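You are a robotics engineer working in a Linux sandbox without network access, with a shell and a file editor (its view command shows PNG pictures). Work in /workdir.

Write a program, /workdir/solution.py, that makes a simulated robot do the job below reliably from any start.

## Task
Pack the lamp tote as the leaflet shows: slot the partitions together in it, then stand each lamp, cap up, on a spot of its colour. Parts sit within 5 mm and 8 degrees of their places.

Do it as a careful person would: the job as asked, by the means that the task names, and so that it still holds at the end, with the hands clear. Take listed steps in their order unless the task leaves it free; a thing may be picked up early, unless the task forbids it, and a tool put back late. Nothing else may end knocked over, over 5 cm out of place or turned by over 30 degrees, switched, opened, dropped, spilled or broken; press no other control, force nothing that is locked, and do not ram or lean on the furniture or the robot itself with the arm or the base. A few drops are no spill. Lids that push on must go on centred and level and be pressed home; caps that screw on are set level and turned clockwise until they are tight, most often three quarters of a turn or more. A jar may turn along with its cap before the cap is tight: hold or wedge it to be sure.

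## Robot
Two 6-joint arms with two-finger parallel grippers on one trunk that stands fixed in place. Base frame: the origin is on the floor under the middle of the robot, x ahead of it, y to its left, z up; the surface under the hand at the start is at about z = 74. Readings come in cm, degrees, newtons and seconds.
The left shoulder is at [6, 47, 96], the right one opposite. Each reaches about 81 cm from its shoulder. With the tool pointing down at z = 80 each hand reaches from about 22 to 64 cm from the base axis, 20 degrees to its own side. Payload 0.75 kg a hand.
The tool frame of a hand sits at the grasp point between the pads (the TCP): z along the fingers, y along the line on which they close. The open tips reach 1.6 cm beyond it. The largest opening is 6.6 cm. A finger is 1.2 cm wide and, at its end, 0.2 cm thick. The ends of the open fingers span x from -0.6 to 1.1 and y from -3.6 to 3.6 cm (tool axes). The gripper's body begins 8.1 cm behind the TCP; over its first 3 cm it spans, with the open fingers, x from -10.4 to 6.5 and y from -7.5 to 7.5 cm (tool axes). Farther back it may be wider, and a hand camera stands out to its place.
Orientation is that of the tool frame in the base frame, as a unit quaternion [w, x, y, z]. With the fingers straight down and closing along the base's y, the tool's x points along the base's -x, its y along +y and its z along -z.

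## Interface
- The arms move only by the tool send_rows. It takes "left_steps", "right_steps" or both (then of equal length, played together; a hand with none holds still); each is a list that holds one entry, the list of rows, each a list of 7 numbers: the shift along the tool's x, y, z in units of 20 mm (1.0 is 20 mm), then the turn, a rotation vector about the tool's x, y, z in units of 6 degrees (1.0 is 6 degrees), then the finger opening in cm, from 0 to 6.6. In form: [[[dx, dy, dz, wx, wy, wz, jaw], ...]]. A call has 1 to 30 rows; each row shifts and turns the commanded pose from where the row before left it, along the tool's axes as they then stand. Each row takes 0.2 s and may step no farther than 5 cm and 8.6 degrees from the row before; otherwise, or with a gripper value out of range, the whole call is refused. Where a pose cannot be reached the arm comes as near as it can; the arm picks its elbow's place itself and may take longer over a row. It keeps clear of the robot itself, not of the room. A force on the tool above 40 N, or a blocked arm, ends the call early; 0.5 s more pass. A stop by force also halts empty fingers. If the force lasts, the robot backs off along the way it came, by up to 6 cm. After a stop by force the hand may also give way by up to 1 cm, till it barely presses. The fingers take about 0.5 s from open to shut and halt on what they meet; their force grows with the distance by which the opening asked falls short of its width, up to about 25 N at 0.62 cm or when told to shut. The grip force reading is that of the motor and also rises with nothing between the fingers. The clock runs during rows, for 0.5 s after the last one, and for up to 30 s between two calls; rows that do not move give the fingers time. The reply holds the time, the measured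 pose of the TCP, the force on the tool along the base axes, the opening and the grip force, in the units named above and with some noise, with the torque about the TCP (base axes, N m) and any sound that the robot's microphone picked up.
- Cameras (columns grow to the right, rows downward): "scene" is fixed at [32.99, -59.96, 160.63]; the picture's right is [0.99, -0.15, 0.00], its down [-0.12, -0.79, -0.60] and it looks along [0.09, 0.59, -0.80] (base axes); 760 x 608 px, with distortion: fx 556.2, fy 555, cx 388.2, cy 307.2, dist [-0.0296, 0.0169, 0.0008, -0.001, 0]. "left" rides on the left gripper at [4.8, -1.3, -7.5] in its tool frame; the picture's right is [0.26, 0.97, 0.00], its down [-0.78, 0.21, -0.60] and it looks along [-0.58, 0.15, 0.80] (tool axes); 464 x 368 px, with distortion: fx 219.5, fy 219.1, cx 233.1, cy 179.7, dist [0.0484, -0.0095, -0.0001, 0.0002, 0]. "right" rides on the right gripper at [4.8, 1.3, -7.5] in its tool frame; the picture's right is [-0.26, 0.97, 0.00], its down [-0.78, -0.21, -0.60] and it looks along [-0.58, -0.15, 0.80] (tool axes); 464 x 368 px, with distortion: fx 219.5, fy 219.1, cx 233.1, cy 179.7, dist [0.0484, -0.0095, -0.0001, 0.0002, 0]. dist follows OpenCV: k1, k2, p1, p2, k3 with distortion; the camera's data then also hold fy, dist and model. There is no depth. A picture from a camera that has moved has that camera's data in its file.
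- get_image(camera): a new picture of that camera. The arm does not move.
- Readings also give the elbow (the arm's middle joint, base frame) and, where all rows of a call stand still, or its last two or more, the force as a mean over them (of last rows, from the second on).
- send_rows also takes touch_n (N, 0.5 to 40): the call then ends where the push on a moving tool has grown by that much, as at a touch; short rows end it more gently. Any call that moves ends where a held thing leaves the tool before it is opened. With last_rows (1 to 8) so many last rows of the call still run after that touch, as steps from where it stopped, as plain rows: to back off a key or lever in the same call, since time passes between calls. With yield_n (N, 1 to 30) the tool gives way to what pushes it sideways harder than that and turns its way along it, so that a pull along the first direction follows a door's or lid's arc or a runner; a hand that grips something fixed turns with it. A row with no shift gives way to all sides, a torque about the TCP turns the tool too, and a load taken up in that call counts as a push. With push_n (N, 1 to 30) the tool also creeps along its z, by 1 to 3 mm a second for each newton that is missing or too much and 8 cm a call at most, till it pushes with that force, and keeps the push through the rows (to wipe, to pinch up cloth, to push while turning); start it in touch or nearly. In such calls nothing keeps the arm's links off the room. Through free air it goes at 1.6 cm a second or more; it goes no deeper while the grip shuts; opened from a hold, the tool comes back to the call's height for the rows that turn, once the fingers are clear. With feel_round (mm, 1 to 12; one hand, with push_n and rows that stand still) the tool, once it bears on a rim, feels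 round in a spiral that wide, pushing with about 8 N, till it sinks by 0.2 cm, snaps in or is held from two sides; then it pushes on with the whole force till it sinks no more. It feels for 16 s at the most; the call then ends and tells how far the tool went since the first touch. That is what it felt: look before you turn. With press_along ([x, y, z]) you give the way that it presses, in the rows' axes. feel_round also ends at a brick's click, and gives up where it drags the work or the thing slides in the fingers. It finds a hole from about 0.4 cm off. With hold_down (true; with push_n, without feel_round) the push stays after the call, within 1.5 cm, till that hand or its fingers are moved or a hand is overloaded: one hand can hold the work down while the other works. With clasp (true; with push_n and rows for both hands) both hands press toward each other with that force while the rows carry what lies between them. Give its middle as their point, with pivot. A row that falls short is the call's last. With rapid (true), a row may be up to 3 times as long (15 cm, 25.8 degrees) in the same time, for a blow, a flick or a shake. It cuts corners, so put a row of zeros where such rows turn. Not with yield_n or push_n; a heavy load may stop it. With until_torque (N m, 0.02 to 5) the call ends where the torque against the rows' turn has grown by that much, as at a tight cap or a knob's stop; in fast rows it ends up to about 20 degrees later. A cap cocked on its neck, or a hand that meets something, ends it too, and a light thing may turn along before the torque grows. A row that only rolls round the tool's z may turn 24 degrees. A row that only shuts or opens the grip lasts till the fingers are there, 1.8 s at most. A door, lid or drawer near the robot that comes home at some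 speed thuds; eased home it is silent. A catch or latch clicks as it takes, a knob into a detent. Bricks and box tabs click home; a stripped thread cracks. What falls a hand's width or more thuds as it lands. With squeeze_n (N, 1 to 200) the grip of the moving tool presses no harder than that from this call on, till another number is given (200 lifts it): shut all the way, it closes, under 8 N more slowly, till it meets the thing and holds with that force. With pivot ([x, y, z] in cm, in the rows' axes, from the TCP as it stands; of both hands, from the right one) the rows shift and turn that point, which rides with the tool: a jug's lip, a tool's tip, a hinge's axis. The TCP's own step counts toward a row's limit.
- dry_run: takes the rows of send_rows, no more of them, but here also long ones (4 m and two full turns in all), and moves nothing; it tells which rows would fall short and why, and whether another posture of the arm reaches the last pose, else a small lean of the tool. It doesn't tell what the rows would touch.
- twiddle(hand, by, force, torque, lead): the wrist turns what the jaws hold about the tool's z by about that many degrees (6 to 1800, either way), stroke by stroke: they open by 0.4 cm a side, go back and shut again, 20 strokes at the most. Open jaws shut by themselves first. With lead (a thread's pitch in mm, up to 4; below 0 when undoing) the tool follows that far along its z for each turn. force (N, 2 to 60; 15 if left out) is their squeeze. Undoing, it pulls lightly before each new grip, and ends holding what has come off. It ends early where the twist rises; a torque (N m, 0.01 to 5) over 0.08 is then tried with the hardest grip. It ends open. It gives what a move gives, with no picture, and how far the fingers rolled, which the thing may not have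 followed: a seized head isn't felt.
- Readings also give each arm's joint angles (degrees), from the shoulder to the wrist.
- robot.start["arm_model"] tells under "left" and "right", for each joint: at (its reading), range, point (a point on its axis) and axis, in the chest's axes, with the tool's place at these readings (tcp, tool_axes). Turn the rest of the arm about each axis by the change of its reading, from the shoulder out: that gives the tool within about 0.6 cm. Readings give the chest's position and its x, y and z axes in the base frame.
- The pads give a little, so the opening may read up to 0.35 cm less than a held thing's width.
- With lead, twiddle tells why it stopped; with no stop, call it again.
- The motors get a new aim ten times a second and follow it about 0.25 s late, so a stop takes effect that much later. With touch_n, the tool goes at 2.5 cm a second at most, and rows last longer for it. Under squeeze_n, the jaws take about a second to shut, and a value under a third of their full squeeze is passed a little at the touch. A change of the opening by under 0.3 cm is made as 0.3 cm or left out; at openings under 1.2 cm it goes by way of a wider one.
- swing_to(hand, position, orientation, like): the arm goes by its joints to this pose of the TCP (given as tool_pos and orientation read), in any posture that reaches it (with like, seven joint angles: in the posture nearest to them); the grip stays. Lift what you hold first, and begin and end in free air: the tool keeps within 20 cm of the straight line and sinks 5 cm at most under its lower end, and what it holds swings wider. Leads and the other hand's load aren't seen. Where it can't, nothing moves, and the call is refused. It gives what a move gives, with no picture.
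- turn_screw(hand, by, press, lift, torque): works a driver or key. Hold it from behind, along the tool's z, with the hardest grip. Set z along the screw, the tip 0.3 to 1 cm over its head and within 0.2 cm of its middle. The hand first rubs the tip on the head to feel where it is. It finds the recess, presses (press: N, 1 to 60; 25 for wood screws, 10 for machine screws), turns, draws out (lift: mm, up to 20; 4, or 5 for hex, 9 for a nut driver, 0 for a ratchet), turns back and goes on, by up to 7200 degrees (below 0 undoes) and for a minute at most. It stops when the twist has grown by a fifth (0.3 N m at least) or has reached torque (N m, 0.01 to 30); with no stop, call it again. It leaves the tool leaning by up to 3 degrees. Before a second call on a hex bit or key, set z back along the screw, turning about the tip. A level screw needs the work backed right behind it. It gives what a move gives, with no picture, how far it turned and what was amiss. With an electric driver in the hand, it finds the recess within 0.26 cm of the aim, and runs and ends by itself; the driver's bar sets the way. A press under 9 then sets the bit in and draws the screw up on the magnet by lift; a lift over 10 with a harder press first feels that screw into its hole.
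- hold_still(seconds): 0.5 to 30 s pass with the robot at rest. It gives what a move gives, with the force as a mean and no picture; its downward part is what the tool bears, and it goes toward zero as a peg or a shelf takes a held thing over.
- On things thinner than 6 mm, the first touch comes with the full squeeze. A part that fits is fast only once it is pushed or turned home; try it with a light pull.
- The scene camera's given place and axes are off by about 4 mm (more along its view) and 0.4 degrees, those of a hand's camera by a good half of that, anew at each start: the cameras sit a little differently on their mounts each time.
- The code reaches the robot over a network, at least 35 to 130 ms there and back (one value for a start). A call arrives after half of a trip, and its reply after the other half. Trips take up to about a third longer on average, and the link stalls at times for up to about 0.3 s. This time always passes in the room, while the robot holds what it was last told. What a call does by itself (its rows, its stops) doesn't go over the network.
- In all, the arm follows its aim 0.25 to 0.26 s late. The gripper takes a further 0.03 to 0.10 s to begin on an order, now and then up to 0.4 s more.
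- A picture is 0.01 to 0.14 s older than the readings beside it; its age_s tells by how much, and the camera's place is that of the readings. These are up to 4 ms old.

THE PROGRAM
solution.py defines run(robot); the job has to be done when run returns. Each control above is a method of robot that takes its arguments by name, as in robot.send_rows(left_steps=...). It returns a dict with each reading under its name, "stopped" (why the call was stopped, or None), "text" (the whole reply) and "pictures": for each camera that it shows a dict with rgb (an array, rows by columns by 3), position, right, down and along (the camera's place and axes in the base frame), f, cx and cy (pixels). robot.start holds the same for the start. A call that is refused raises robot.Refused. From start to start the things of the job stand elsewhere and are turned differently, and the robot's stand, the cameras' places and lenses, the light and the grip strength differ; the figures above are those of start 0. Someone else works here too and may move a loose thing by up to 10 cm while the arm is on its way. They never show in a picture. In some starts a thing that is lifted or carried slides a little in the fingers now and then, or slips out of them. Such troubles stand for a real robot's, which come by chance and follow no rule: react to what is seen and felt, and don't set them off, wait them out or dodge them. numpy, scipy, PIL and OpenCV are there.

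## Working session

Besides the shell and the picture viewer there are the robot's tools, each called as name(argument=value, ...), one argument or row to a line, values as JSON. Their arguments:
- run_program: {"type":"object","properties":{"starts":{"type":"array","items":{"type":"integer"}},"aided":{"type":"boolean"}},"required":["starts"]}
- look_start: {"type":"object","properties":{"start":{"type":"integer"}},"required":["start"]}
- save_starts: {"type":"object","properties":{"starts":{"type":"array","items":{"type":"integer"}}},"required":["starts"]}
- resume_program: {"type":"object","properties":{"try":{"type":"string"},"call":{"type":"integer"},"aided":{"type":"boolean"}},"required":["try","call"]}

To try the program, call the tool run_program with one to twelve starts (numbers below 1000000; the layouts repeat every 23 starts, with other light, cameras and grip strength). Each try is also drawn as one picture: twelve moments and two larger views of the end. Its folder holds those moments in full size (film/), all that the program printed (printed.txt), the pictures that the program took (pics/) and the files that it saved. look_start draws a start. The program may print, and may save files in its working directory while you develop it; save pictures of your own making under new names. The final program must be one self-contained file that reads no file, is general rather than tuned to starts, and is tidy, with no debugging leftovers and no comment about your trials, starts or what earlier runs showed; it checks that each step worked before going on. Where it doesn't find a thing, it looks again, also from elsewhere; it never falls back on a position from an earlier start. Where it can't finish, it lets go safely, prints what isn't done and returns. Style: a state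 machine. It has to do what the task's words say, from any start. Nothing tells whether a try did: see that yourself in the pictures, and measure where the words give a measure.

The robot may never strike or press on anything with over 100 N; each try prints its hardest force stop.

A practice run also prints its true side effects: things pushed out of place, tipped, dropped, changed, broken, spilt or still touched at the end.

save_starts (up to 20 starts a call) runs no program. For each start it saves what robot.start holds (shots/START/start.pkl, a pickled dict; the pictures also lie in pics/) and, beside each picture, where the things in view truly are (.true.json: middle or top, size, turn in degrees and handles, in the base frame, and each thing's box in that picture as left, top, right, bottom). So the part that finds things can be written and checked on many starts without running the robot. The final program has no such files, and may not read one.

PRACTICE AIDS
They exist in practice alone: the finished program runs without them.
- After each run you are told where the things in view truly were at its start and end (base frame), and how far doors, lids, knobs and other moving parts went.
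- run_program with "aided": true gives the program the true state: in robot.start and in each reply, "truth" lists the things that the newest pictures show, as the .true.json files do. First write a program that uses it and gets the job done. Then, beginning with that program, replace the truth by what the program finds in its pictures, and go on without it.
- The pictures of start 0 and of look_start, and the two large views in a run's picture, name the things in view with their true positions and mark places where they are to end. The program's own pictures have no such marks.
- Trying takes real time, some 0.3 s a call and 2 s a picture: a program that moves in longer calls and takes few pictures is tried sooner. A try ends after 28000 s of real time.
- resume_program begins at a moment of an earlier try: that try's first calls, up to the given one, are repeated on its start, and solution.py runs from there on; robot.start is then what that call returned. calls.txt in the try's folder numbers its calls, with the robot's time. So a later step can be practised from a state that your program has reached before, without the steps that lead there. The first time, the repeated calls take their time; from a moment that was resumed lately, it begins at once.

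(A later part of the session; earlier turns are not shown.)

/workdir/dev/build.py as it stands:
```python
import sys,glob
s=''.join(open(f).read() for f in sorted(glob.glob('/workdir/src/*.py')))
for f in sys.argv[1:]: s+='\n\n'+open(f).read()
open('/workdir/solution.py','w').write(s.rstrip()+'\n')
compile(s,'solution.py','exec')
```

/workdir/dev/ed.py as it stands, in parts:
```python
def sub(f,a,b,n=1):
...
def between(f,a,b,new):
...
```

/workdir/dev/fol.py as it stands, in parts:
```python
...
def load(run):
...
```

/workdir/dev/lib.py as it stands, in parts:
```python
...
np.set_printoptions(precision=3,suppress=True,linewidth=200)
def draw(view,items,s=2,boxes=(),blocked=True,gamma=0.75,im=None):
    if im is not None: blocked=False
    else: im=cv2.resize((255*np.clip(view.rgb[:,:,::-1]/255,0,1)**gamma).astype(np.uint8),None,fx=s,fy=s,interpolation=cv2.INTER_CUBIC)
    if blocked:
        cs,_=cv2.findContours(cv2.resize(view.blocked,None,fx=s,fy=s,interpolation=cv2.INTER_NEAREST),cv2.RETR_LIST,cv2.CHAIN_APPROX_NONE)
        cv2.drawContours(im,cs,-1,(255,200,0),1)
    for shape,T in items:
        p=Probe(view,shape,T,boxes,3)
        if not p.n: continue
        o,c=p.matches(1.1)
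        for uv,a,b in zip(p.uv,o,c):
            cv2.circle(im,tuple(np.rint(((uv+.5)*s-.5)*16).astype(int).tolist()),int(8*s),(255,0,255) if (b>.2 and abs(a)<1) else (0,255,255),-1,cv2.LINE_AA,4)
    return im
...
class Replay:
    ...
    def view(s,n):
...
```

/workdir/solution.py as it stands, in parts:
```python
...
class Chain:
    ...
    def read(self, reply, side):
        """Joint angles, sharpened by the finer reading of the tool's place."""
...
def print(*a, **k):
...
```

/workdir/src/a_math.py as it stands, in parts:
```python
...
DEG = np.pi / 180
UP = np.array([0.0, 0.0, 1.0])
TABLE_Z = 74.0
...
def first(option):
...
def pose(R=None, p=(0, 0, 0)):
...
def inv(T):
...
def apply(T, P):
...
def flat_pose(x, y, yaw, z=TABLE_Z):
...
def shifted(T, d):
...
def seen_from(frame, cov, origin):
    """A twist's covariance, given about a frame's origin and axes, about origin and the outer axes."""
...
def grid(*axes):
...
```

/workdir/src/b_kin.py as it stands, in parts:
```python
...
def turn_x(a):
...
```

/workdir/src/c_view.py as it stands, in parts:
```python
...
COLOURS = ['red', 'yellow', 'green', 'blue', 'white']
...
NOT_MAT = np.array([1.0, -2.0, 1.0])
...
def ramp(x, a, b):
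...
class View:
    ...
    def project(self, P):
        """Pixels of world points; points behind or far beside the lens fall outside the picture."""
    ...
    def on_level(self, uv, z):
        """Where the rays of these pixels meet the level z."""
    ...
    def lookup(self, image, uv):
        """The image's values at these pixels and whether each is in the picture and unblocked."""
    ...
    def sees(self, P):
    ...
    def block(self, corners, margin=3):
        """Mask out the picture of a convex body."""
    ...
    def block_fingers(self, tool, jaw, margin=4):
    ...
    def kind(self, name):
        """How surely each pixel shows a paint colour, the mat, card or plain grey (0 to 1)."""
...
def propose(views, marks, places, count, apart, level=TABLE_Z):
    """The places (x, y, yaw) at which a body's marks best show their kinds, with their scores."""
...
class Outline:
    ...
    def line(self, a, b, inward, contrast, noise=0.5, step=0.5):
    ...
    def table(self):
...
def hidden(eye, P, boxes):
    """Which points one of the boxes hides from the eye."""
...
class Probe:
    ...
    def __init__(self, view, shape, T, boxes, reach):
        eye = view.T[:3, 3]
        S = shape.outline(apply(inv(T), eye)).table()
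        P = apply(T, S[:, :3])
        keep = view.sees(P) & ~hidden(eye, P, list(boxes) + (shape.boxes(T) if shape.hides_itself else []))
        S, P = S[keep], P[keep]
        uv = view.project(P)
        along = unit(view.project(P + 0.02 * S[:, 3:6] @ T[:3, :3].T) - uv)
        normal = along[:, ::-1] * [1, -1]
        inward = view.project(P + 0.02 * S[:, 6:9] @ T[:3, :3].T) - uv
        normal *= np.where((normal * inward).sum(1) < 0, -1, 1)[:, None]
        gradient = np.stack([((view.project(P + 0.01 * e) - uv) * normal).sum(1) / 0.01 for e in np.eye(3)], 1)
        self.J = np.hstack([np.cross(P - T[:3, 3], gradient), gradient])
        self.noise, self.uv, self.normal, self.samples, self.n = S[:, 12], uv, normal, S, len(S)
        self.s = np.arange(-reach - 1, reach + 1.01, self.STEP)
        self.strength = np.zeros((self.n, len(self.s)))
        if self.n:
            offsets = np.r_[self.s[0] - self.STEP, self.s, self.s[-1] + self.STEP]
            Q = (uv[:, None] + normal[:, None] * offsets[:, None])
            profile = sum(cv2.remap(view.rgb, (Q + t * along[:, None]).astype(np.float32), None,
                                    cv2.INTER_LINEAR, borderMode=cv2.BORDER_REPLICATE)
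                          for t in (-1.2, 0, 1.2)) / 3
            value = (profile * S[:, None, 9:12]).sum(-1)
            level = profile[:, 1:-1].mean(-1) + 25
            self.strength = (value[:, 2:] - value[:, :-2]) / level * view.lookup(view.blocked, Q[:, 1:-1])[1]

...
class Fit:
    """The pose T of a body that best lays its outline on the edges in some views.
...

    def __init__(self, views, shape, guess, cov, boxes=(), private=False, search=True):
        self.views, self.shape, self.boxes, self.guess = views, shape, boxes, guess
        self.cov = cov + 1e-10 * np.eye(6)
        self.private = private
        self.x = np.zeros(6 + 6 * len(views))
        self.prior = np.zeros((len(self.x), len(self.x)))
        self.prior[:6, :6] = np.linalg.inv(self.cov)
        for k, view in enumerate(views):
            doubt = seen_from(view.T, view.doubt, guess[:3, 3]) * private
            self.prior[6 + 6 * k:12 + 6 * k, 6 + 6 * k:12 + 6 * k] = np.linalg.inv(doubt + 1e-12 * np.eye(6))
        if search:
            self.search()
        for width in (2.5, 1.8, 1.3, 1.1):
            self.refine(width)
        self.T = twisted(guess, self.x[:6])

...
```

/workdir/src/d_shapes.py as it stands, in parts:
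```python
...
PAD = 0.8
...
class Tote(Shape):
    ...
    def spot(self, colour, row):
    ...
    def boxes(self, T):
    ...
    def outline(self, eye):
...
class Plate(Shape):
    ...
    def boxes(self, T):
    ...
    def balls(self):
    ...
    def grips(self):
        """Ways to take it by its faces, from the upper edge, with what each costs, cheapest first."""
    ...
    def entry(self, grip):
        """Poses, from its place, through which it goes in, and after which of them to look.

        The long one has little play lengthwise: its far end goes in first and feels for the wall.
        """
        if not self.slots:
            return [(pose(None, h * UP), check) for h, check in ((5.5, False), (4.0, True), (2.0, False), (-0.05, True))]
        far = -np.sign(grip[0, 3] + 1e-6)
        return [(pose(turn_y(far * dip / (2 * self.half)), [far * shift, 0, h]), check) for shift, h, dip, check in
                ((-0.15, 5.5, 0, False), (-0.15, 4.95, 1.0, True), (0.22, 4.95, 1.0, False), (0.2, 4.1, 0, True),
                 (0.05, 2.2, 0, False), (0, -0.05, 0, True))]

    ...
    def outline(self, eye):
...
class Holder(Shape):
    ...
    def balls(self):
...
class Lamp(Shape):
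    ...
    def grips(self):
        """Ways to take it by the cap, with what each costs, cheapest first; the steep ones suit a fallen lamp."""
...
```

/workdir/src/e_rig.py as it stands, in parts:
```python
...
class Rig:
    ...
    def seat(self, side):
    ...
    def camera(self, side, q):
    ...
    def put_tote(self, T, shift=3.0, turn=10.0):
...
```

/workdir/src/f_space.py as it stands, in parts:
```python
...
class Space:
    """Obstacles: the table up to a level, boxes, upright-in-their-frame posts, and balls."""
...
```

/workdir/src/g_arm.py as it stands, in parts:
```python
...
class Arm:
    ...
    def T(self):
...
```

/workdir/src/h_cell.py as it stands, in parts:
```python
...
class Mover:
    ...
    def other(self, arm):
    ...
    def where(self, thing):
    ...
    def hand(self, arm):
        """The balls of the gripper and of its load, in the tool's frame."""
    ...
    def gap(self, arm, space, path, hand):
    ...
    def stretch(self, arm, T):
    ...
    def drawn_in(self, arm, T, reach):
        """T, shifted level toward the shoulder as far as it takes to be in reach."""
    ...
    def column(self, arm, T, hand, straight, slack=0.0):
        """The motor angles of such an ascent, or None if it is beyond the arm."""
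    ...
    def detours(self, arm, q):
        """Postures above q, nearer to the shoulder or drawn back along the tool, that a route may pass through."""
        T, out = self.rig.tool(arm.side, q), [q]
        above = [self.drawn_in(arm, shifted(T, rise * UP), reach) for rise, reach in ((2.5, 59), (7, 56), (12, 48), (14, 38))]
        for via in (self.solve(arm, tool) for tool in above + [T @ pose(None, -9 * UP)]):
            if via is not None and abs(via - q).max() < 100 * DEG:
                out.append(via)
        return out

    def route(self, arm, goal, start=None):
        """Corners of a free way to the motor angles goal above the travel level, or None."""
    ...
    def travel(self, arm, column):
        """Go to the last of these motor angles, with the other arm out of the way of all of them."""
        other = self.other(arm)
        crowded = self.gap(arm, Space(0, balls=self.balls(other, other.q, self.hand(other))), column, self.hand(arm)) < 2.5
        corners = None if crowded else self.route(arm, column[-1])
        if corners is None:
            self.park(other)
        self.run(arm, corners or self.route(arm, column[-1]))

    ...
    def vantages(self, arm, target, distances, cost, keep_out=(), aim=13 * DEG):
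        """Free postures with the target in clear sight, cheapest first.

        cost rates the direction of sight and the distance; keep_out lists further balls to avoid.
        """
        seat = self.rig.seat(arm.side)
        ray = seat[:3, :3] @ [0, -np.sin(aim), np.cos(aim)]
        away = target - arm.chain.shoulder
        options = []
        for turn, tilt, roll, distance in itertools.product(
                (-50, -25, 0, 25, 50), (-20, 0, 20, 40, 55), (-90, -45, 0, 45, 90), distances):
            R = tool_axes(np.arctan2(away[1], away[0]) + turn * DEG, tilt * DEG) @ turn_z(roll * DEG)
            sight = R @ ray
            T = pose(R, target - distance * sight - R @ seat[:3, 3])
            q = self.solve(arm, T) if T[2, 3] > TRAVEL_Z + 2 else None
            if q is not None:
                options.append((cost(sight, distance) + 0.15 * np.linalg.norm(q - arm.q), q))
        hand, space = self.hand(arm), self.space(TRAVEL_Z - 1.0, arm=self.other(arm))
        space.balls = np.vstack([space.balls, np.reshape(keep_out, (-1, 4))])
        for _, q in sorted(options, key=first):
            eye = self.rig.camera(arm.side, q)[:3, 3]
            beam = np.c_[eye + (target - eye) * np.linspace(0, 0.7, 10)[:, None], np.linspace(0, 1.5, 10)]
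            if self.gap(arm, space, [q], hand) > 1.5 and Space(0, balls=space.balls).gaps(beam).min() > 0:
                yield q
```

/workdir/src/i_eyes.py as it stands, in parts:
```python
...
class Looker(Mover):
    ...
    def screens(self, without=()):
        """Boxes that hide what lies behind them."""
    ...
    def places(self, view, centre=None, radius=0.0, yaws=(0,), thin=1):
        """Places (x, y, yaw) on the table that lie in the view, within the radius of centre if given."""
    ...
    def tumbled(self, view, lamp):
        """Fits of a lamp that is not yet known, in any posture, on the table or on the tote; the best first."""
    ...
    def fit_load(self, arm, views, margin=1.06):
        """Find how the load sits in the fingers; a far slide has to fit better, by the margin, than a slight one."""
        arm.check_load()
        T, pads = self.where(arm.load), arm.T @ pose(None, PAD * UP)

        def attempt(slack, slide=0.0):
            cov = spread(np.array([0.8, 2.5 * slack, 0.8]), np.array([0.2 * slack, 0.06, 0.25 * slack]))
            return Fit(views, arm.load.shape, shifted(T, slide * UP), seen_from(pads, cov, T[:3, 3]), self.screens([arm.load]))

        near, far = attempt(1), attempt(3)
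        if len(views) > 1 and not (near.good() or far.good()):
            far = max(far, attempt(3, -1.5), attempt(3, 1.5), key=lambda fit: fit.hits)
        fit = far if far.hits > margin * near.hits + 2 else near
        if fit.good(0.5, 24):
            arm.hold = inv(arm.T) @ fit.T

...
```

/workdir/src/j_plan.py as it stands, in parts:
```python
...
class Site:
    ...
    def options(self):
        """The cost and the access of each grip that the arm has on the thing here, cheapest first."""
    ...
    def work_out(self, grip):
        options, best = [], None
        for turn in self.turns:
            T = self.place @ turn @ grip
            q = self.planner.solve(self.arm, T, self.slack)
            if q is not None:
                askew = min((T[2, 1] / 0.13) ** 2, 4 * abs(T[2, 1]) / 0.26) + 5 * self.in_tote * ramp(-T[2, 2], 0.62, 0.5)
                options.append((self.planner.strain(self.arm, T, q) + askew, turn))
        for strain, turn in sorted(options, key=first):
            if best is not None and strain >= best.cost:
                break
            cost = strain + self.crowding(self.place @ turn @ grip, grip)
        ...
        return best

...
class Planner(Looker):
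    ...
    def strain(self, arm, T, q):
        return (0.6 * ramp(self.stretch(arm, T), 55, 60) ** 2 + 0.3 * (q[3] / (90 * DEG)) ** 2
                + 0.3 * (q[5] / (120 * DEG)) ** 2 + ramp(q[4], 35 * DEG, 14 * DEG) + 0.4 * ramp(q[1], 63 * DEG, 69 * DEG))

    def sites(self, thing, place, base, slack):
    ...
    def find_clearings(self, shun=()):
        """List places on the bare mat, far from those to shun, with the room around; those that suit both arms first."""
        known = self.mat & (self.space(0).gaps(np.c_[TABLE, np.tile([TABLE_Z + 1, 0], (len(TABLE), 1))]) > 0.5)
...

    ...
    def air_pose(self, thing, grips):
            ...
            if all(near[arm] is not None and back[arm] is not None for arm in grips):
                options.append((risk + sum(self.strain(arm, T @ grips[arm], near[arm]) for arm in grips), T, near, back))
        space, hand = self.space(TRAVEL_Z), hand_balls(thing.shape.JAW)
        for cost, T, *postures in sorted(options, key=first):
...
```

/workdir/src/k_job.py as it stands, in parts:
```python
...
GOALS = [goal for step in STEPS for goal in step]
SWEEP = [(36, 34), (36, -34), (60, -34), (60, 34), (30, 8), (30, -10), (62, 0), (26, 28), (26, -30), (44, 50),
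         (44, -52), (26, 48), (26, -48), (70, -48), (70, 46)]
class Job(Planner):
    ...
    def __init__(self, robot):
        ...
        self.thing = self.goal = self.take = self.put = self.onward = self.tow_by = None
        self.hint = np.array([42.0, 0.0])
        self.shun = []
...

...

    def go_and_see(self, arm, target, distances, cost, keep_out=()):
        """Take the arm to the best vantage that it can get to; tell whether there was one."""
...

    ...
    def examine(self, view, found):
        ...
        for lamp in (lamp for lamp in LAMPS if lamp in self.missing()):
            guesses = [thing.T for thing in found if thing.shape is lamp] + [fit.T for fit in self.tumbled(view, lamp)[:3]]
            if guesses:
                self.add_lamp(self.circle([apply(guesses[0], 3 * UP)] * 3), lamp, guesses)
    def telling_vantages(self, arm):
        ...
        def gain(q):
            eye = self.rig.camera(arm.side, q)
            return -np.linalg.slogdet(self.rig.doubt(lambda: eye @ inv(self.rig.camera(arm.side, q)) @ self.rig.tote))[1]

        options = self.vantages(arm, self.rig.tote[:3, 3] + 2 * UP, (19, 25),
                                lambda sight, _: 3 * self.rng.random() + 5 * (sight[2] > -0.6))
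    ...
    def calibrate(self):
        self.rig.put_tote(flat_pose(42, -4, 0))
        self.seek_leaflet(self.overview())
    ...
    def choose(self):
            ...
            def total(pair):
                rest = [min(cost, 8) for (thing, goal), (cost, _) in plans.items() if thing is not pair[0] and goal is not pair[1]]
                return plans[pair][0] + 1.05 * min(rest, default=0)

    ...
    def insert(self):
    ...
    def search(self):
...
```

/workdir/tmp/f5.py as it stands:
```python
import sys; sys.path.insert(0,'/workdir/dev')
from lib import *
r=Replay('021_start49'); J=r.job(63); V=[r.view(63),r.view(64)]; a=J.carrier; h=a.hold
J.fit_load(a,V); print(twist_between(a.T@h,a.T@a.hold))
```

```bash
cd /workdir && cat src/a_math.py src/b_kin.py; sed -n 1,150p src/c_view.py; sed -n 1,60p src/d_shapes.py; sed -n '272,$p' src/d_shapes.py
```

```text
"""Pack the lamp tote: long partition, four short partitions, then the ten lamps.

The arms are soft and read their own pose some degrees off, so the program first calibrates them
on the tote's spots, finds every part by fitting its shape to the hand cameras' pictures, and
servoes each move with the joints' friction taken up.  Lengths are in cm, angles in radians.
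"""
import functools
import itertools

import cv2
import numpy as np
from scipy.interpolate import PchipInterpolator
from scipy.spatial.distance import cdist
from scipy.spatial.transform import Rotation

DEG = np.pi / 180
UP = np.array([0.0, 0.0, 1.0])
TABLE_Z = 74.0


# ---------------------------------------------------------------- poses

def first(option):
    return option[0]


def unit(v):
    v = np.asarray(v, float)
    return v / np.maximum(np.linalg.norm(v, axis=-1, keepdims=True), 1e-12)


def rot(v):
    return cv2.Rodrigues(np.asarray(v, float))[0]


def rotvec(R):
    return Rotation.from_matrix(R).as_rotvec()


def pose(R=None, p=(0, 0, 0)):
    T = np.eye(4)
    if R is not None:
        T[:3, :3] = R
    T[:3, 3] = p
    return T


def inv(T):
    return pose(T[:3, :3].T, -T[:3, :3].T @ T[:3, 3])


def apply(T, P):
    return np.asarray(P, float) @ T[:3, :3].T + T[:3, 3]


def flat_pose(x, y, yaw, z=TABLE_Z):
    return pose(rot([0, 0, yaw]), [x, y, z])


def flat_of(T):
    return np.array([T[0, 3], T[1, 3], np.arctan2(T[1, 0], T[0, 0])])


def shifted(T, d):
    return pose(T[:3, :3], T[:3, 3] + d)


def twisted(T, x):
    """T turned by x[:3] about its own origin and shifted by x[3:], both along the outer axes."""
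    return pose(rot(x[:3]) @ T[:3, :3], T[:3, 3] + x[3:])


def twist_between(A, B):
    """The x for which twisted(A, x) is B."""
    return np.r_[rotvec(B[:3, :3] @ A[:3, :3].T), B[:3, 3] - A[:3, 3]]


def spread(turn, shift):
    """Covariance of a twist from standard deviations in degrees and cm."""
    return np.diag(np.r_[np.ones(3) * turn * DEG, np.ones(3) * shift] ** 2)


def seen_from(frame, cov, origin):
    """A twist's covariance, given about a frame's origin and axes, about origin and the outer axes."""
    A = np.kron(np.eye(2), frame[:3, :3])
    A[3:, :3] = np.cross(origin - frame[:3, 3], np.eye(3)) @ frame[:3, :3]
    return A @ cov @ A.T


def distance(A, B):
    return np.linalg.norm(A[:3, 3] - B[:3, 3])


def wrap(a):
    return (a + np.pi) % (2 * np.pi) - np.pi


def heading(a):
    return np.array([np.cos(a), np.sin(a), 0.0])


def tool_axes(azimuth, tilt, flipped=False):
    """Fingers leaning by tilt toward azimuth, jaws level; the camera trails unless flipped."""
    R = rot([0, 0, azimuth]) @ rot([0, -tilt, 0])
    return R @ np.diag([1.0, -1, -1] if flipped else [-1.0, 1, -1])


def grid(*axes):
    return np.stack(np.meshgrid(*axes, indexing='ij'), -1).reshape(-1, len(axes)).astype(float)


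# ---------------------------------------------------------------- kinematics

JOINTS = [0, 1, 3, 4, 5, 6]
LINK_TO_TOOL = np.array([[0.0, 0, 1], [0, 1, 0], [-1, 0, 0]])


def turn_x(a):
    c, s = np.cos(a), np.sin(a)
    return np.array([[1, 0, 0], [0, c, -s], [0, s, c]])


def turn_y(a):
    c, s = np.cos(a), np.sin(a)
    return np.array([[c, 0, s], [0, 1, 0], [-s, 0, c]])


def turn_z(a):
    c, s = np.cos(a), np.sin(a)
    return np.array([[c, -s, 0], [s, c, 0], [0, 0, 1]])


class Chain:
    """Geometry of one arm: waist, shoulder, elbow and a three-axis wrist."""

    def __init__(self, start, side):
        model = start['arm_model'][side]
        points = np.array(model['point'])
        at = np.array(model['at'])[JOINTS] * DEG
        self.mirror = np.sign(model['axis'][0][2])
        self.shoulder = points[1] + np.round(start['chest position'])
        upper = points[3] - points[1]
        self.upper = np.linalg.norm(upper)
        self.fore = np.linalg.norm(points[5] - points[3])
        self.hand = np.linalg.norm(model['tcp'] - points[5])
        self.crank = np.arctan2(upper @ heading(self.mirror * at[0]), upper[2]) - at[1]
        self.low, self.high = np.array(model['range'])[JOINTS].T * DEG

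    def frames(self, q):
        """Tool pose, elbow, wrist and the six joint axes."""
        base = turn_z(self.mirror * q[0])
        lean = q[1] + self.crank
        elbow = self.shoulder + self.upper * base @ [np.sin(lean), 0, np.cos(lean)]
        fore = base @ turn_y(q[1] + q[2] - np.pi / 2)
        wrist = elbow + self.fore * fore[:, 0]
        link = fore @ turn_x(self.mirror * q[3]) @ turn_y(q[4])
        R = link @ turn_x(self.mirror * q[5]) @ LINK_TO_TOOL
        axes = np.array([self.mirror * UP, base[:, 1], base[:, 1], self.mirror * fore[:, 0],
                         link[:, 1], self.mirror * link[:, 0]])
        return pose(R, wrist + self.hand * link[:, 0]), elbow, wrist, axes

    def fk(self, q):
        return self.frames(q)[0]

    def jacobian(self, q):
        T, elbow, wrist, axes = self.frames(q)
        pivots = np.array([self.shoulder, self.shoulder, elbow, wrist, wrist, wrist])
        return np.vstack([axes.T, np.cross(axes, T[:3, 3] - pivots).T])

    def ik(self, T):
        """Joint angles with the elbow up and the wrist bent down, or None beyond reach."""
        w = T[:3, 3] - self.hand * T[:3, 2] - self.shoulder
        d = np.linalg.norm(w)
        c = (d * d - self.upper ** 2 - self.fore ** 2) / (2 * self.upper * self.fore)
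        if abs(c) >= 1:
            return None
        bend, waist = np.arccos(c), np.arctan2(w[1], w[0])
        lean = np.arctan2(np.hypot(w[0], w[1]), w[2]) - np.arctan2(
            self.fore * np.sin(bend), self.upper + self.fore * c)
        q1, q2 = lean - self.crank, bend + self.crank
        M = (turn_z(waist) @ turn_y(q1 + q2 - np.pi / 2)).T @ T[:3, :3] @ LINK_TO_TOOL.T
        return np.array([self.mirror * waist, q1, q2, self.mirror * np.arctan2(M[1, 0], -M[2, 0]),
                         np.arccos(np.clip(M[0, 0], -1, 1)),
                         self.mirror * np.arctan2(M[0, 1], M[0, 2])])

    def read(self, reply, side):
        """Joint angles, sharpened by the finer reading of the tool's place."""
        q = np.array(reply[side + '_joint angles'])[JOINTS] * DEG
        w, x, y, z = reply[side + '_orientation']
        T = pose(Rotation.from_quat([x, y, z, w]).as_matrix(), reply[side + '_tool_pos'])
        weight = 1 / np.r_[[0.04 * DEG] * 3, [0.01] * 3]
        A = np.vstack([self.jacobian(q) * weight[:, None], np.eye(6) / (0.04 * DEG)])
        b = np.r_[twist_between(self.fk(q), T) * weight, np.zeros(6)]
        return q + np.linalg.lstsq(A, b, rcond=None)[0]


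# ---------------------------------------------------------------- pictures

COLOURS = ['red', 'yellow', 'green', 'blue', 'white']
MAT_RGB = np.array([93.0, 116.0, 99.0])
# Weights on red, green and blue for the contrasts that outlines are looked for in.
BRIGHT = np.array([1.0, 1.0, 1.0]) / 3
NOT_MAT = np.array([1.0, -2.0, 1.0])
BROWN = np.array([1.0, -0.3, -0.7])
PAINT = np.array([[0.6, -0.5, -0.1], [0.4, 0.2, -0.6], [-0.7, 0.9, -0.2], [-0.4, -0.3, 0.7],
                  [0.9, -1.0, 0.7]])
# A finger as two convex pieces: tool x, distance from the pad, tool z.
FINGER = [np.array([[0.55, 0, 1.6], [-0.55, 0, 1.6], [0.55, 0.22, 1.6], [-0.55, 0.22, 1.6],
                    [1.5, 0.4, -3.9], [2.0, 2.4, -5.7], [-2.9, 0.5, -5.8], [-2.9, 2.4, -5.8]]),
          np.array([[x, y, z] for y in (0.4, 2.4) for x, z in
                    ((1.4, -3.7), (2.5, -4.4), (2.95, -5.1), (2.9, -5.8), (2.0, -6.9), (-2.0, -6.9))])]


def ramp(x, a, b):
    return np.clip((x - a) / (b - a), 0, 1)


class View:
    """A picture, balanced on the green mat, with its lens and the camera's pose T."""

    def __init__(self, picture, gain=None):
        self.K = np.array([[picture['f'], 0, picture['cx']],
                           [0, picture.get('fy', picture['f']), picture['cy']], [0, 0, 1.0]])
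        self.dist = np.array(picture.get('dist', np.zeros(5)), float)
        u, _, v = np.linalg.svd(np.array([picture['right'], picture['down'], picture['along']]).T)
        self.T = pose(u @ v, picture['position'])
        rgb = cv2.GaussianBlur(np.asarray(picture['rgb'], np.float32)[..., :3], (0, 0), 0.7)
        self.size = np.array(rgb.shape[1::-1])
        log = np.log(rgb + 4)
        green = log[..., 1] - (log[..., 0] + log[..., 2]) / 2
        mat = (green > 0.11) & (green < 0.33) & (abs(log[..., 0] - log[..., 2]) < 0.3) & (rgb[..., 1] > 55)
        if mat.mean() > 0.04:
            gain = MAT_RGB / np.median(rgb[mat], axis=0)
        self.gain = np.ones(3) if gain is None else gain
        self.rgb = rgb * self.gain.astype(np.float32)
        self.blocked = np.zeros(rgb.shape[:2], np.uint8)
        self.doubt = spread(0.5, 0.5)
        self._kinds = None

    def project(self, P):
        """Pixels of world points; points behind or far beside the lens fall outside the picture."""
        c = (np.asarray(P, float) - self.T[:3, 3]) @ self.T[:3, :3]
        z = np.maximum(c[..., 2], 1e-3)
        x, y = c[..., 0] / z, c[..., 1] / z
        r = np.minimum(x * x + y * y, 2.5)
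        k1, k2, p1, p2, k3 = self.dist[:5]
        g = 1 + r * (k1 + r * (k2 + r * k3))
        uv = np.stack([self.K[0, 0] * (x * g + p2 * r) + self.K[0, 2],
                       self.K[1, 1] * (y * g + p1 * r) + self.K[1, 2]], -1)
        near = r < 2.5
        uv[..., 0] += near * self.K[0, 0] * 2 * x * (p1 * y + p2 * x)
        uv[..., 1] += near * self.K[1, 1] * 2 * y * (p1 * y + p2 * x)
        return np.clip(uv, -2e4, 2e4)

    def on_level(self, uv, z):
        """Where the rays of these pixels meet the level z."""
        n = cv2.undistortPoints(np.asarray(uv, float).reshape(-1, 1, 2), self.K, self.dist)[:, 0]
        d = np.c_[n, np.ones(len(n))] @ self.T[:3, :3].T
        return self.T[:3, 3] + d * ((z - self.T[2, 3]) / np.minimum(d[:, 2], -1e-3))[:, None]

    def lookup(self, image, uv):
        """The image's values at these pixels and whether each is in the picture and unblocked."""
        ij = np.rint(uv).astype(int)
        inside = (ij >= 2).all(-1) & (ij < self.size - 2).all(-1)
        i, j = np.clip(ij[..., 0], 0, self.size[0] - 1), np.clip(ij[..., 1], 0, self.size[1] - 1)
        return image[j, i], inside & (self.blocked[j, i] == 0)

    def sees(self, P):
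        return self.lookup(self.blocked, self.project(P))[1]

    def block(self, corners, margin=3):
        """Mask out the picture of a convex body."""
        pairs = np.array(list(itertools.combinations(range(len(corners)), 2)))
        t = np.linspace(0, 1, 6)[:, None, None]
        P = (corners[pairs[:, 0]] * t + corners[pairs[:, 1]] * (1 - t)).reshape(-1, 3)
        P = P[(P - self.T[:3, 3]) @ self.T[:3, 2] > 0.5]
        if len(P) > 2:
            hull = cv2.convexHull(np.rint(self.project(P)).astype(np.int32))
            cv2.fillConvexPoly(self.blocked, hull, 1)
            cv2.polylines(self.blocked, [hull], True, 1, 2 * margin)

    def block_balls(self, balls):
        local = (balls[:, :3] - self.T[:3, 3]) @ self.T[:3, :3]
        for c, uv, r in zip(local, self.project(balls[:, :3]), balls[:, 3]):
            if c[2] > 0.5 * np.linalg.norm(c) and c[2] > r:
                size = self.K[0, 0] * r * np.linalg.norm(c) / c[2] ** 2
                cv2.circle(self.blocked, tuple(np.rint(uv).astype(int).tolist()), int(size) + 2, 1, -1)

    def block_fingers(self, tool, jaw, margin=4):
        for side in (-1, 1):
            for piece in FINGER:
                self.block(apply(tool, (piece + [0, jaw / 2, 0]) * [1, side, 1]), margin)

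    def kind(self, name):
        """How surely each pixel shows a paint colour, the mat, card or plain grey (0 to 1)."""
        if self._kinds is None:
            rgb = cv2.GaussianBlur(self.rgb, (0, 0), 0.7)
            log = np.log(rgb + 4)
            u, v = log[..., 0] - log[..., 1], log[..., 2] - log[..., 1]
            top, green = rgb.max(-1), -(u + v) / 2
            lit = ramp(top, 22, 36)
            plain = ramp(green, 0.14, 0.08) * ramp(abs(u - v), 0.42, 0.3)
            self._kinds = {
                'red': ramp(u, 0.5, 0.75) * ramp(u + v, 0.1, 0.35) * lit,
                'yellow': ramp(-v - 2 * u, 0.2, 0.5) * ramp(u, -0.15, -0.03) * ramp(v, -0.6, -0.8) * lit,
                'green': ramp(u, -0.4, -0.6) * ramp(v, -0.2, -0.4) * lit,
                'blue': ramp(v - u, 0.45, 0.7) * ramp(v, 0.12, 0.28) * lit,
                'white': plain * ramp(top, 70, 105),
                'plain': plain,
                'mat': ramp(green, 0.08, 0.14) * ramp(green, 0.5, 0.36) * ramp(u, -0.03, -0.1)
                * ramp(v, 0.12, 0.02) * lit,
                'card': ramp(u - v, 0.3, 0.48) * ramp(u, 0.04, 0.13) * ramp(u + v, 0.25, 0.05)
                * ramp(-v - 2 * u, 0.65, 0.4) * lit}
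        return self._kinds[name]


def propose(views, marks, places, count, apart, level=TABLE_Z):
    """The places (x, y, yaw) at which a body's marks best show their kinds, with their scores."""
    c, s = np.cos(places[:, 2:]), np.sin(places[:, 2:])
    total, seen = np.zeros(len(places)), np.zeros(len(places))
    for kind, M in marks:
        P = np.stack([places[:, :1] + c * M[:, 0] - s * M[:, 1], places[:, 1:2] + s * M[:, 0] + c * M[:, 1],
                      np.broadcast_to(level + M[:, 2], (len(places), len(M)))], -1).astype(np.float32)
        for view in views:
            value, ok = view.lookup(view.kind(kind), view.project(P))
            total += (value * ok).sum(1)
            seen += ok.sum(1)
    score = total / (seen + 0.3 * sum(len(M) for _, M in marks))
    found = []
    while len(found) < count and score.max() > 0:
        k = score.argmax()
        found.append((flat_pose(*places[k], level), score[k]))
        score[(np.linalg.norm(places[:, :2] - places[k, :2], axis=1) < apart)
              & (abs(wrap(places[:, 2] - places[k, 2])) < 0.5)] = 0
    return found


# ---------------------------------------------------------------- fitting outlines

class Outline:
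    """Sample points of a body's edges, in its own frame.

    Each has a tangent, a direction toward the side on which its contrast is higher, that
    contrast, and how far off (in pixels) such an edge is expected to be read.
    """

# ---------------------------------------------------------------- shapes

PITCH = 5.7
# A hand takes things at this distance from its tool point, toward the fingertips.
PAD = 0.8


def grip_at(point, tilt, flipped):
    """The tool's pose with the pads at a point and the fingers leaning toward x."""
    R = tool_axes(0, tilt * DEG, flipped)
    return pose(R, np.array(point) - PAD * R[:, 2])


class Shape:
    """What all bodies offer: boxes that cover them, marks of colour, and an outline as seen from an eye."""

    round, hides_itself = False, True

    def jaw(self, _):
        """How wide the fingers open for it in some pose."""
        return self.JAW


class Tote(Shape):
    """Origin under its middle, x along its length toward the white spots."""

    name = 'tote'
    HALF = np.array([14.55, 6.0])
    HEIGHT, WALL, FLOOR, SPOT = 5.4, 0.38, 0.4, 1.39

    def spot(self, colour, row):
        return np.array([(colour - 2) * PITCH, row * PITCH / 2, self.FLOOR + 0.06])

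    def marks(self):
        rim = np.array([out * (far - 0.2) + along * half * t + UP * self.HEIGHT
                        for out, along, far, half in self.sides() for t in (-0.8, 0, 0.8)])
        return [('plain', rim)] + [(name, np.array([self.spot(k, row) + [d, 0, 0] for row, d in grid((-1, 1), (-0.6, 0.6))]))
                                   for k, name in enumerate(COLOURS)]

    def sides(self):
        for axis, sign in itertools.product((0, 1), (-1, 1)):
            yield np.eye(3)[axis] * sign, np.eye(3)[1 - axis], self.HALF[axis], self.HALF[1 - axis]

    def boxes(self, T):
        walls = []
        for out, along, far, half in self.sides():
            a, b = out * (far - self.WALL) - along * half, out * far + along * half + UP * self.HEIGHT
            walls.append(box(T, np.minimum(a, b), np.maximum(a, b)))
        return walls + [box(T, (x - 0.3, -0.55, 0), (x + 0.3, 0.55, self.HEIGHT)) for x in (-13.9, 13.9)]

    def outline(self, eye):
        edges = Outline()
        top = UP * self.HEIGHT
        for out, along, far, half in self.sides():
            a, b = out * far - along * (half - 0.5), out * far + along * (half - 0.5)
            facing = (eye @ out - far) / np.linalg.norm(eye - out * far - along * (eye @ along))
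            if facing > 0.12:
                edges.line(a + top, b + top, -out, BRIGHT, 0.6)
                edges.line(a, b, UP, NOT_MAT, 1.0)
            elif facing < 0.02:
            way = np.r_[0, np.cumsum(np.linalg.norm(np.diff(P, axis=0), axis=1))]
            k = np.unique(np.searchsorted(way, np.arange(0.15, way[-1], 0.3)))
            normal = unit(radial[k] - np.outer(np.interp(z[k], self.z, self.slope), UP))
            behind = np.linalg.norm(np.cross(unit(eye - P[k]), UP * 6.2 - P[k]), axis=1) < self.CAP + 0.25
            free = ~behind | (z[k] > 4) & (eye[2] - 6 < far)
            if free.any():
                edges.points(P[k][free], unit(np.cross(normal, eye - P[k]))[free], -normal[free], paint, 0.4)
            if far > max(3.0, 0.5 * abs(eye[2] - 6)):
                flank = around(np.array([self.CAP / far]), side)[0]
                edges.line(self.CAP * flank + 5.6 * UP, self.CAP * flank + self.SHOULDER * UP, -flank, NOT_MAT, 0.7, 0.3)
        ring = np.array([heading(a) for a in np.arange(20) * np.pi / 10])
        if eye[2] > self.SHOULDER + 0.25 * far:
            seen = ring[ring @ toward * far > -1.2 * (eye[2] - self.SHOULDER)]
            edges.points(self.SEAL * seen + self.SHOULDER * UP, np.cross(UP, seen), seen, BRIGHT, 0.6)
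        rim = ring[(ring @ toward * far > grazing[0] * far) == (eye[2] > 0)]
        if len(rim):
            edges.points(self.r[0] * rim, np.cross(UP, rim), UP - 0.5 * rim, paint, 0.6)
        front = ring[ring @ toward * far > max(0.5 * far, 3)]
        if len(front) and COLOURS[self.colour] != 'white':
            edges.points(self.CAP * front + self.NECK * UP, np.cross(UP, front), front - UP, paint, 0.6)
        return edges


class Leaflet(Shape):
    """The leaning board.  Origin in the middle of its lower edge, x away from the robot."""

    name = 'leaflet'
    HALF, LENGTH = 21.05, 30.3
    BOARD = pose(turn_y(30 * DEG), [0, 0, 0.3])

    def boxes(self, T):
        return [box(T @ self.BOARD, (0, -self.HALF, 0), (0.5, self.HALF, self.LENGTH)),
                box(T, (0, -self.HALF, 0), (20, self.HALF, 0.3))]

    def marks(self):
        along = np.linspace(-19, 19, 9)
        border = np.vstack([grid([0], along, [0.8]), grid([0], (-20, 20), (4, 8, 14, 20)), grid([0], along[1::2], [24])])
        return [('white', apply(self.BOARD, border)),
                ('mat', np.vstack([grid([-1.8], along, [0]), grid((1, 4), (-23, 23), [0])]))]

    def outline(self, eye):
        edges = Outline()
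        a, b = apply(self.BOARD, grid([0], (-self.HALF, self.HALF), [0]))
        edges.line(a, b, self.BOARD[:3, 2], BRIGHT, 1.0, 1.0)
        for foot in (a, b):
            if (eye[1] - foot[1]) * foot[1] < 0:
                edges.line(foot, foot + 7 * self.BOARD[:3, 2], -foot * [0, 1, 0], BRIGHT, 1.0)
        return edges


TOTE, LEAFLET = Tote(), Leaflet()
LONG = Plate('long partition', 28.0, [PITCH * (k - 1.5) for k in range(4)], True)
SHORT = Plate('short partition', 11.0, [0.0], False)
HOLDERS = [Holder('narrow holder', (9, 2.5), [0], LONG), Holder('wide holder', (5, 8), [-6, -2, 2, 6], SHORT)]
LAMPS = [Lamp(k) for k in range(len(COLOURS))]
```

```bash
cd /workdir && python dev/build.py && cat > dev/lint.py <<'E'
import ast,re,collections
s=open('/workdir/solution.py').read(); t=ast.parse(s)
uses=collections.Counter()
for n in ast.walk(t):
    if isinstance(n,ast.Name) and isinstance(n.ctx,ast.Load): uses[n.id]+=1
    if isinstance(n,ast.Attribute) and isinstance(n.ctx,ast.Load): uses[n.attr]+=1
for n in ast.walk(t):
    if isinstance(n,(ast.FunctionDef,ast.ClassDef)) and not uses[n.name] and not n.name.startswith('__'): print('unused def',n.name)
    if isinstance(n,ast.Attribute) and isinstance(n.ctx,ast.Store) and not uses[n.attr]: print('unused attr',n.attr)
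    if isinstance(n,ast.Name) and isinstance(n.ctx,ast.Store) and not uses[n.id] and n.id!='_': print('unused name',n.id,n.lineno)
    if isinstance(n,ast.FunctionDef):
        L={x.id for x in ast.walk(n) if isinstance(x,ast.Name) and isinstance(x.ctx,ast.Load)}
        for a in n.args.args:
            if a.arg not in L and a.arg not in('self','_'): print('unused arg',n.name,a.arg)
        for x in ast.walk(n):
            if isinstance(x,ast.Name) and isinstance(x.ctx,ast.Store) and x.id not in L and x.id!='_': print('unused local',n.name,x.id)
for i,l in enumerate(s.split('\n')):
    if len(l)>120: print(i+1,len(l),l.strip()[:70])
print(len(s.split('\n')),'lines')
E
python dev/lint.py; grep -n "propose(\|Fit(.*search\|block(\|block_fingers(\|\.settle(\|\.keep_out\|aim=" solution.py | cut -c1-150
```

```text
unused def on_level
unused attr samples
544 125 return [('plain', rim)] + [(name, np.array([self.spot(k, row) + [d, 0,
625 121 return [(pose(None, h * UP), check) for h, check in ((5.5, False), (4.
788 121 edges.line(self.CAP * flank + 5.6 * UP, self.CAP * flank + self.SHOULD
815 121 border = np.vstack([grid([0], along, [0.8]), grid([0], (-20, 20), (4, 
1248 126 above = [self.drawn_in(arm, shifted(T, rise * UP), reach) for rise, re
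1284 123 crowded = self.gap(arm, Space(0, balls=self.balls(other, other.q, self
1597 127 return Fit(views, arm.load.shape, shifted(T, slide * UP), seen_from(pa
1671 122 askew = min((T[2, 1] / 0.13) ** 2, 4 * abs(T[2, 1]) / 0.26) + 5 * self
1713 122 + 0.3 * (q[5] / (120 * DEG)) ** 2 + ramp(q[4], 35 * DEG, 14 * DEG) + 0
1768 121 """List places on the bare mat, far from those to shun, with the room 
1872 121 options.append((risk + sum(self.strain(arm, T @ grips[arm], near[arm])
2024 123 guesses = [thing.T for thing in found if thing.shape is lamp] + [fit.T
2032 121 return -np.linalg.slogdet(self.rig.doubt(lambda: eye @ inv(self.rig.ca
2168 131 rest = [min(cost, 8) for (thing, goal), (cost, _) in plans.items() if 
2382 lines
271:    def block(self, corners, margin=3):
289:    def block_fingers(self, tool, jaw, margin=4):
292:                self.block(apply(tool, (piece + [0, jaw / 2, 0]) * [1, side, 1]), margin)
317:def propose(views, marks, places, count, apart, level=TABLE_Z):
1308:    def vantages(self, arm, target, distances, cost, keep_out=(), aim=13 * DEG):
1363:        view.block_fingers(arm.T, arm.width, 5)
1364:        view.block_fingers(other.T, other.width, 3)
1415:        for T, score in propose([view], marks, places, count, 2.0) if len(places) else []:
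1440:            for T, _ in propose([view], self.body(self.tote).marks(), places, 3, 1.5):
2212:        arm.settle(shifted(T, 3 * UP), 0.2)
2214:        arm.settle(T, 0.3, 4)
2289:        taker.settle(T @ self.BACK_OFF, 0.2)
2291:        taker.settle(T, 0.12, 4)
2316:        arm.settle(place @ stages[0][0] @ inv(arm.hold))
```

```bash
cd /workdir && python - <<'E'
import sys; sys.path.insert(0,'dev')
from ed import *
between('src/c_view.py','    def on_level(','    def lookup(','')
sub('src/c_view.py',"self.noise, self.uv, self.normal, self.samples, self.n = S[:, 12], uv, normal, S, len(S)","self.noise, self.n = S[:, 12], len(S)")
sub('dev/lib.py',"for uv,a,b in zip(p.uv,o,c):","for uv,a,b in zip(_uv(view,shape,T,boxes),o,c):")
sub('dev/lib.py',"def draw(","""def _uv(view,shape,T,boxes):
    eye=view.T[:3,3]; P=apply(T,shape.outline(apply(inv(T),eye)).table()[:,:3])
    return view.project(P[view.sees(P)&~hidden(eye,P,list(boxes)+(shape.boxes(T) if shape.hides_itself else []))])
def draw(""")
sub('src/c_view.py',"boxes=(), private=False, search=True):","boxes, private=False):")
sub('src/c_view.py',"""        self.cov = cov + 1e-10 * np.eye(6)
        self.private = private
""","""        self.cov = cov + 1e-10 * np.eye(6)
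""")
sub('src/c_view.py',"""        if search:
            self.search()
""","""        self.search()
""")
sub('src/c_view.py',"def block(self, corners, margin=3):","def block(self, corners, margin):")
sub('src/c_view.py',"def block_fingers(self, tool, jaw, margin=4):","def block_fingers(self, tool, jaw, margin):")
sub('src/c_view.py',"def propose(views, marks, places, count, apart, level=TABLE_Z):","def propose(view, marks, places, count, apart):")
sub('src/c_view.py',"np.broadcast_to(level + M[:, 2]","np.broadcast_to(TABLE_Z + M[:, 2]")
sub('src/c_view.py',"""        for view in views:
            value, ok = view.lookup(view.kind(kind), view.project(P))
            total += (value * ok).sum(1)
            seen += ok.sum(1)
""","""        value, ok = view.lookup(view.kind(kind), view.project(P))
        total += (value * ok).sum(1)
        seen += ok.sum(1)
""")
sub('src/c_view.py',"flat_pose(*places[k], level)","flat_pose(*places[k])")
sub('src/i_eyes.py',"propose([view], ","propose(view, ",0)
sub('src/h_cell.py',"keep_out=(), aim=13 * DEG):","keep_out=()):")
sub('src/h_cell.py',"ray = seat[:3, :3] @ [0, -np.sin(aim), np.cos(aim)]","ray = seat[:3, :3] @ turn_x(13 * DEG) @ UP")
sub('src/d_shapes.py',"""        return [('plain', rim)] + [(name, np.array([self.spot(k, row) + [d, 0, 0] for row, d in grid((-1, 1), (-0.6, 0.6))]))
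                                   for k, name in enumerate(COLOURS)]
""","""        spots = [(name, np.array([self.spot(k, row) + [d, 0, 0] for row, d in grid((-1, 1), (-0.6, 0.6))]))
                 for k, name in enumerate(COLOURS)]
        return [('plain', rim)] + spots
""")
sub('src/d_shapes.py',"""            return [(pose(None, h * UP), check) for h, check in ((5.5, False), (4.0, True), (2.0, False), (-0.05, True))]
""","""            return [(pose(None, h * UP), check)
                    for h, check in ((5.5, False), (4.0, True), (2.0, False), (-0.05, True))]
""")
sub('src/d_shapes.py',"""                edges.line(self.CAP * flank + 5.6 * UP, self.CAP * flank + self.SHOULDER * UP, -flank, NOT_MAT, 0.7, 0.3)
""","""                foot = self.CAP * flank
                edges.line(foot + 5.6 * UP, foot + self.SHOULDER * UP, -flank, NOT_MAT, 0.7, 0.3)
""")
sub('src/d_shapes.py',"""        border = np.vstack([grid([0], along, [0.8]), grid([0], (-20, 20), (4, 8, 14, 20)), grid([0], along[1::2], [24])])
""","""        border = np.vstack([grid([0], along, [0.8]), grid([0], (-20, 20), (4, 8, 14, 20)),
                            grid([0], along[1::2], [24])])
""")
sub('src/h_cell.py',"""        above = [self.drawn_in(arm, shifted(T, rise * UP), reach) for rise, reach in ((2.5, 59), (7, 56), (12, 48), (14, 38))]
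""","""        above = [self.drawn_in(arm, shifted(T, rise * UP), reach)
                 for rise, reach in ((2.5, 59), (7, 56), (12, 48), (14, 38))]
""")
sub('src/h_cell.py',"""        crowded = self.gap(arm, Space(0, balls=self.balls(other, other.q, self.hand(other))), column, self.hand(arm)) < 2.5
        corners = None if crowded else self.route(arm, column[-1])
""","""        beside = Space(0, balls=self.balls(other, other.q, self.hand(other)))
        corners = None if self.gap(arm, beside, column, self.hand(arm)) < 2.5 else self.route(arm, column[-1])
""")
sub('src/i_eyes.py',"""            return Fit(views, arm.load.shape, shifted(T, slide * UP), seen_from(pads, cov, T[:3, 3]), self.screens([arm.load]))
""","""            return Fit(views, arm.load.shape, shifted(T, slide * UP), seen_from(pads, cov, T[:3, 3]), screens)
""")
sub('src/i_eyes.py',"""        T, pads = self.where(arm.load), arm.T @ pose(None, PAD * UP)
""","""        T, pads, screens = self.where(arm.load), arm.T @ pose(None, PAD * UP), self.screens([arm.load])
""")
sub('src/j_plan.py',"""                askew = min((T[2, 1] / 0.13) ** 2, 4 * abs(T[2, 1]) / 0.26) + 5 * self.in_tote * ramp(-T[2, 2], 0.62, 0.5)
                options.append((self.planner.strain(self.arm, T, q) + askew, turn))
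""","""                askew = min((T[2, 1] / 0.13) ** 2, 4 * abs(T[2, 1]) / 0.26)
                steep = 5 * self.in_tote * ramp(-T[2, 2], 0.62, 0.5)
                options.append((self.planner.strain(self.arm, T, q) + askew + steep, turn))
""")
sub('src/j_plan.py',"""        return (0.6 * ramp(self.stretch(arm, T), 55, 60) ** 2 + 0.3 * (q[3] / (90 * DEG)) ** 2
                + 0.3 * (q[5] / (120 * DEG)) ** 2 + ramp(q[4], 35 * DEG, 14 * DEG) + 0.4 * ramp(q[1], 63 * DEG, 69 * DEG))
""","""        \"\"\"What a posture costs for coming near the arm's limits.\"\"\"
        _, shoulder, _, roll, bend, turn = q / DEG
        return (0.6 * ramp(self.stretch(arm, T), 55, 60) ** 2 + 0.3 * (roll / 90) ** 2 + 0.3 * (turn / 120) ** 2
                + ramp(bend, 35, 14) + 0.4 * ramp(shoulder, 63, 69))
""")
sub('src/j_plan.py',"List places on the bare mat, far from those to shun, with the room around; those that suit both arms first.","List places on the bare mat, far from those to shun, with the room around; the handiest first.")
sub('src/j_plan.py',"""                options.append((risk + sum(self.strain(arm, T @ grips[arm], near[arm]) for arm in grips), T, near, back))
""","""                strain = sum(self.strain(arm, T @ grips[arm], near[arm]) for arm in grips)
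                options.append((risk + strain, T, near, back))
""")
sub('src/k_job.py',"""            guesses = [thing.T for thing in found if thing.shape is lamp] + [fit.T for fit in self.tumbled(view, lamp)[:3]]
""","""            guesses = [thing.T for thing in found if thing.shape is lamp]
            guesses += [fit.T for fit in self.tumbled(view, lamp)[:3]]
""")
sub('src/k_job.py',"""            eye = self.rig.camera(arm.side, q)
            return -np.linalg.slogdet(self.rig.doubt(lambda: eye @ inv(self.rig.camera(arm.side, q)) @ self.rig.tote))[1]
""","""            eye = self.rig.camera(arm.side, q)
            doubt = self.rig.doubt(lambda: eye @ inv(self.rig.camera(arm.side, q)) @ self.rig.tote)
            return -np.linalg.slogdet(doubt)[1]
""")
sub('src/k_job.py',"""                rest = [min(cost, 8) for (thing, goal), (cost, _) in plans.items() if thing is not pair[0] and goal is not pair[1]]
""","""                rest = [min(plans[later][0], 8) for later in plans if not set(later) & set(pair)]
""")
sub('src/k_job.py',"""SWEEP = [(36, 34)""","""# Where on the table the looking begins, and the spots from which the cameras cover the rest of it.
MIDDLE = (42, -4)
SWEEP = [(36, 34)""")
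sub('src/k_job.py',"self.hint = np.array([42.0, 0.0])","self.hint = np.array(MIDDLE)")
sub('src/k_job.py',"self.rig.put_tote(flat_pose(42, -4, 0))","self.rig.put_tote(flat_pose(*MIDDLE, 0))")
E
python dev/build.py && python dev/lint.py && python tmp/f5.py && python -c "
import numpy as np
a=13*np.pi/180
exec(open('/workdir/src/a_math.py').read()); exec(open('/workdir/src/b_kin.py').read()); print(turn_x(a)@UP,[0,-np.sin(a),np.cos(a)])" && python dev/show.py 021_start53 180+ && (OMP_NUM_THREADS=1 timeout 500 python dev/plantest.py 0 9 | tail -5); python dev/build.py dev/dbg.py
```

```text
2386 lines
[ 0.    -0.017  0.001 -0.591  0.074  1.664]
[ 0.         -0.22495105  0.97437006] [0, np.float64(-0.224951054343865), np.float64(0.9743700647852352)]
0 13s/2 | lo L(-11.4,3.5)20 >L(-11.4,3.5)20:0.2 | sh R(-2.4,3.5)20 >R(-2.4,3.5)20:0.3 | sh R(-4.8,3.5)20f ~[30. -8.] >L(2.4,4.0)20:0.3 | sh R(-2.4,3.5)10 >R(-2.4,3.5)10:0.1 | sh R(-3.0,3.5)0 >R(-3.0,3.5)0:0.0 | re R30 >R30:0.3 | re L20 >L20:0.0 | ye L10 >L10:0.0 | ye L0 >L0:0.0 | gr L10 >L10:0.3 | gr R10 >R10:0.0 | bl L20 >L20:0.0 | bl R10 >R10:0.0 | wh L30 >L30:0.4 | wh R10 >R10:0.0
9 11s/2 | lo L(-12.6,4.0)30 ~[28. -0.] >R(5.4,3.5)0f:0.1 | sh R(-3.0,3.5)0 >R(-3.0,3.5)0:0.1 | sh R(-3.0,3.5)0 >R(-3.0,3.5)0:0.0 | sh R(-2.4,4.0)30 >R(-2.4,4.0)30:1.2 | sh R(-3.0,3.5)10 >R(-3.0,3.5)10:0.2 | re R0 >R0:0.0 | re L0 _[29. -1.] | re R0 >R0:0.0 | ye L50 >L50:1.0 | ye L40 >L40:0.3 | gr R20 >R20:0.0 | gr R10 >R10:0.0 | bl R20 >R20:0.3 | bl L10 >L10:0.3 | wh L20 >L20:0.0 | wh L10 >L10:0.0Traceback (most recent call last):
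  File "/workdir/dev/plantest.py", line 35, in play
    t=time.time(); nx=st(); worst=max(worst,time.time()-t); n+=1
                      ~~^^
  File "/workdir/src/k_job.py", line 459, in inspect
    for thing in self.recheck(self.circle([apply(self.rig.tote, [x, 0, 6]) for x in (-4, -9, 4, 9)])):
                 ~~~~~~~~~~~~^^^^^^^^^^^^^^^^^^^^^^^^^^^^^^^^^^^^^^^^^^^^^^^^^^^^^^^^^^^^^^^^^^^^^^^^
TypeError: 'NoneType' object is not iterable
Traceback (most recent call last):
  File "/workdir/dev/plantest.py", line 35, in play
    t=time.time(); nx=st(); worst=max(worst,time.time()-t); n+=1
                      ~~^^
  File "/workdir/src/k_job.py", line 459, in inspect
    for thing in self.recheck(self.circle([apply(self.rig.tote, [x, 0, 6]) for x in (-4, -9, 4, 9)])):
                 ~~~~~~~~~~~~^^^^^^^^^^^^^^^^^^^^^^^^^^^^^^^^^^^^^^^^^^^^^^^^^^^^^^^^^^^^^^^^^^^^^^^^
TypeError: 'NoneType' object is not iterable
```

```bash
cd /workdir && grep -n "recheck" dev/plantest.py; sed -i "s/recheck=lambda \(.*\): *None/recheck=lambda \1:[]/" dev/plantest.py; grep -n "recheck" dev/plantest.py
```

```text
14:Job.look=look; Job.snap=lambda J,a:None; Job.fit_load=lambda *a:True; Job.watch=lambda *a:[]; Job.recheck=lambda *a:None; Job.fit_seated=lambda *a:None; Job.circle=lambda *a:[]
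14:Job.look=look; Job.snap=lambda J,a:None; Job.fit_load=lambda *a:True; Job.watch=lambda *a:[]; Job.recheck=lambda *a:None; Job.fit_seated=lambda *a:[]; Job.circle=lambda *a:[]
```

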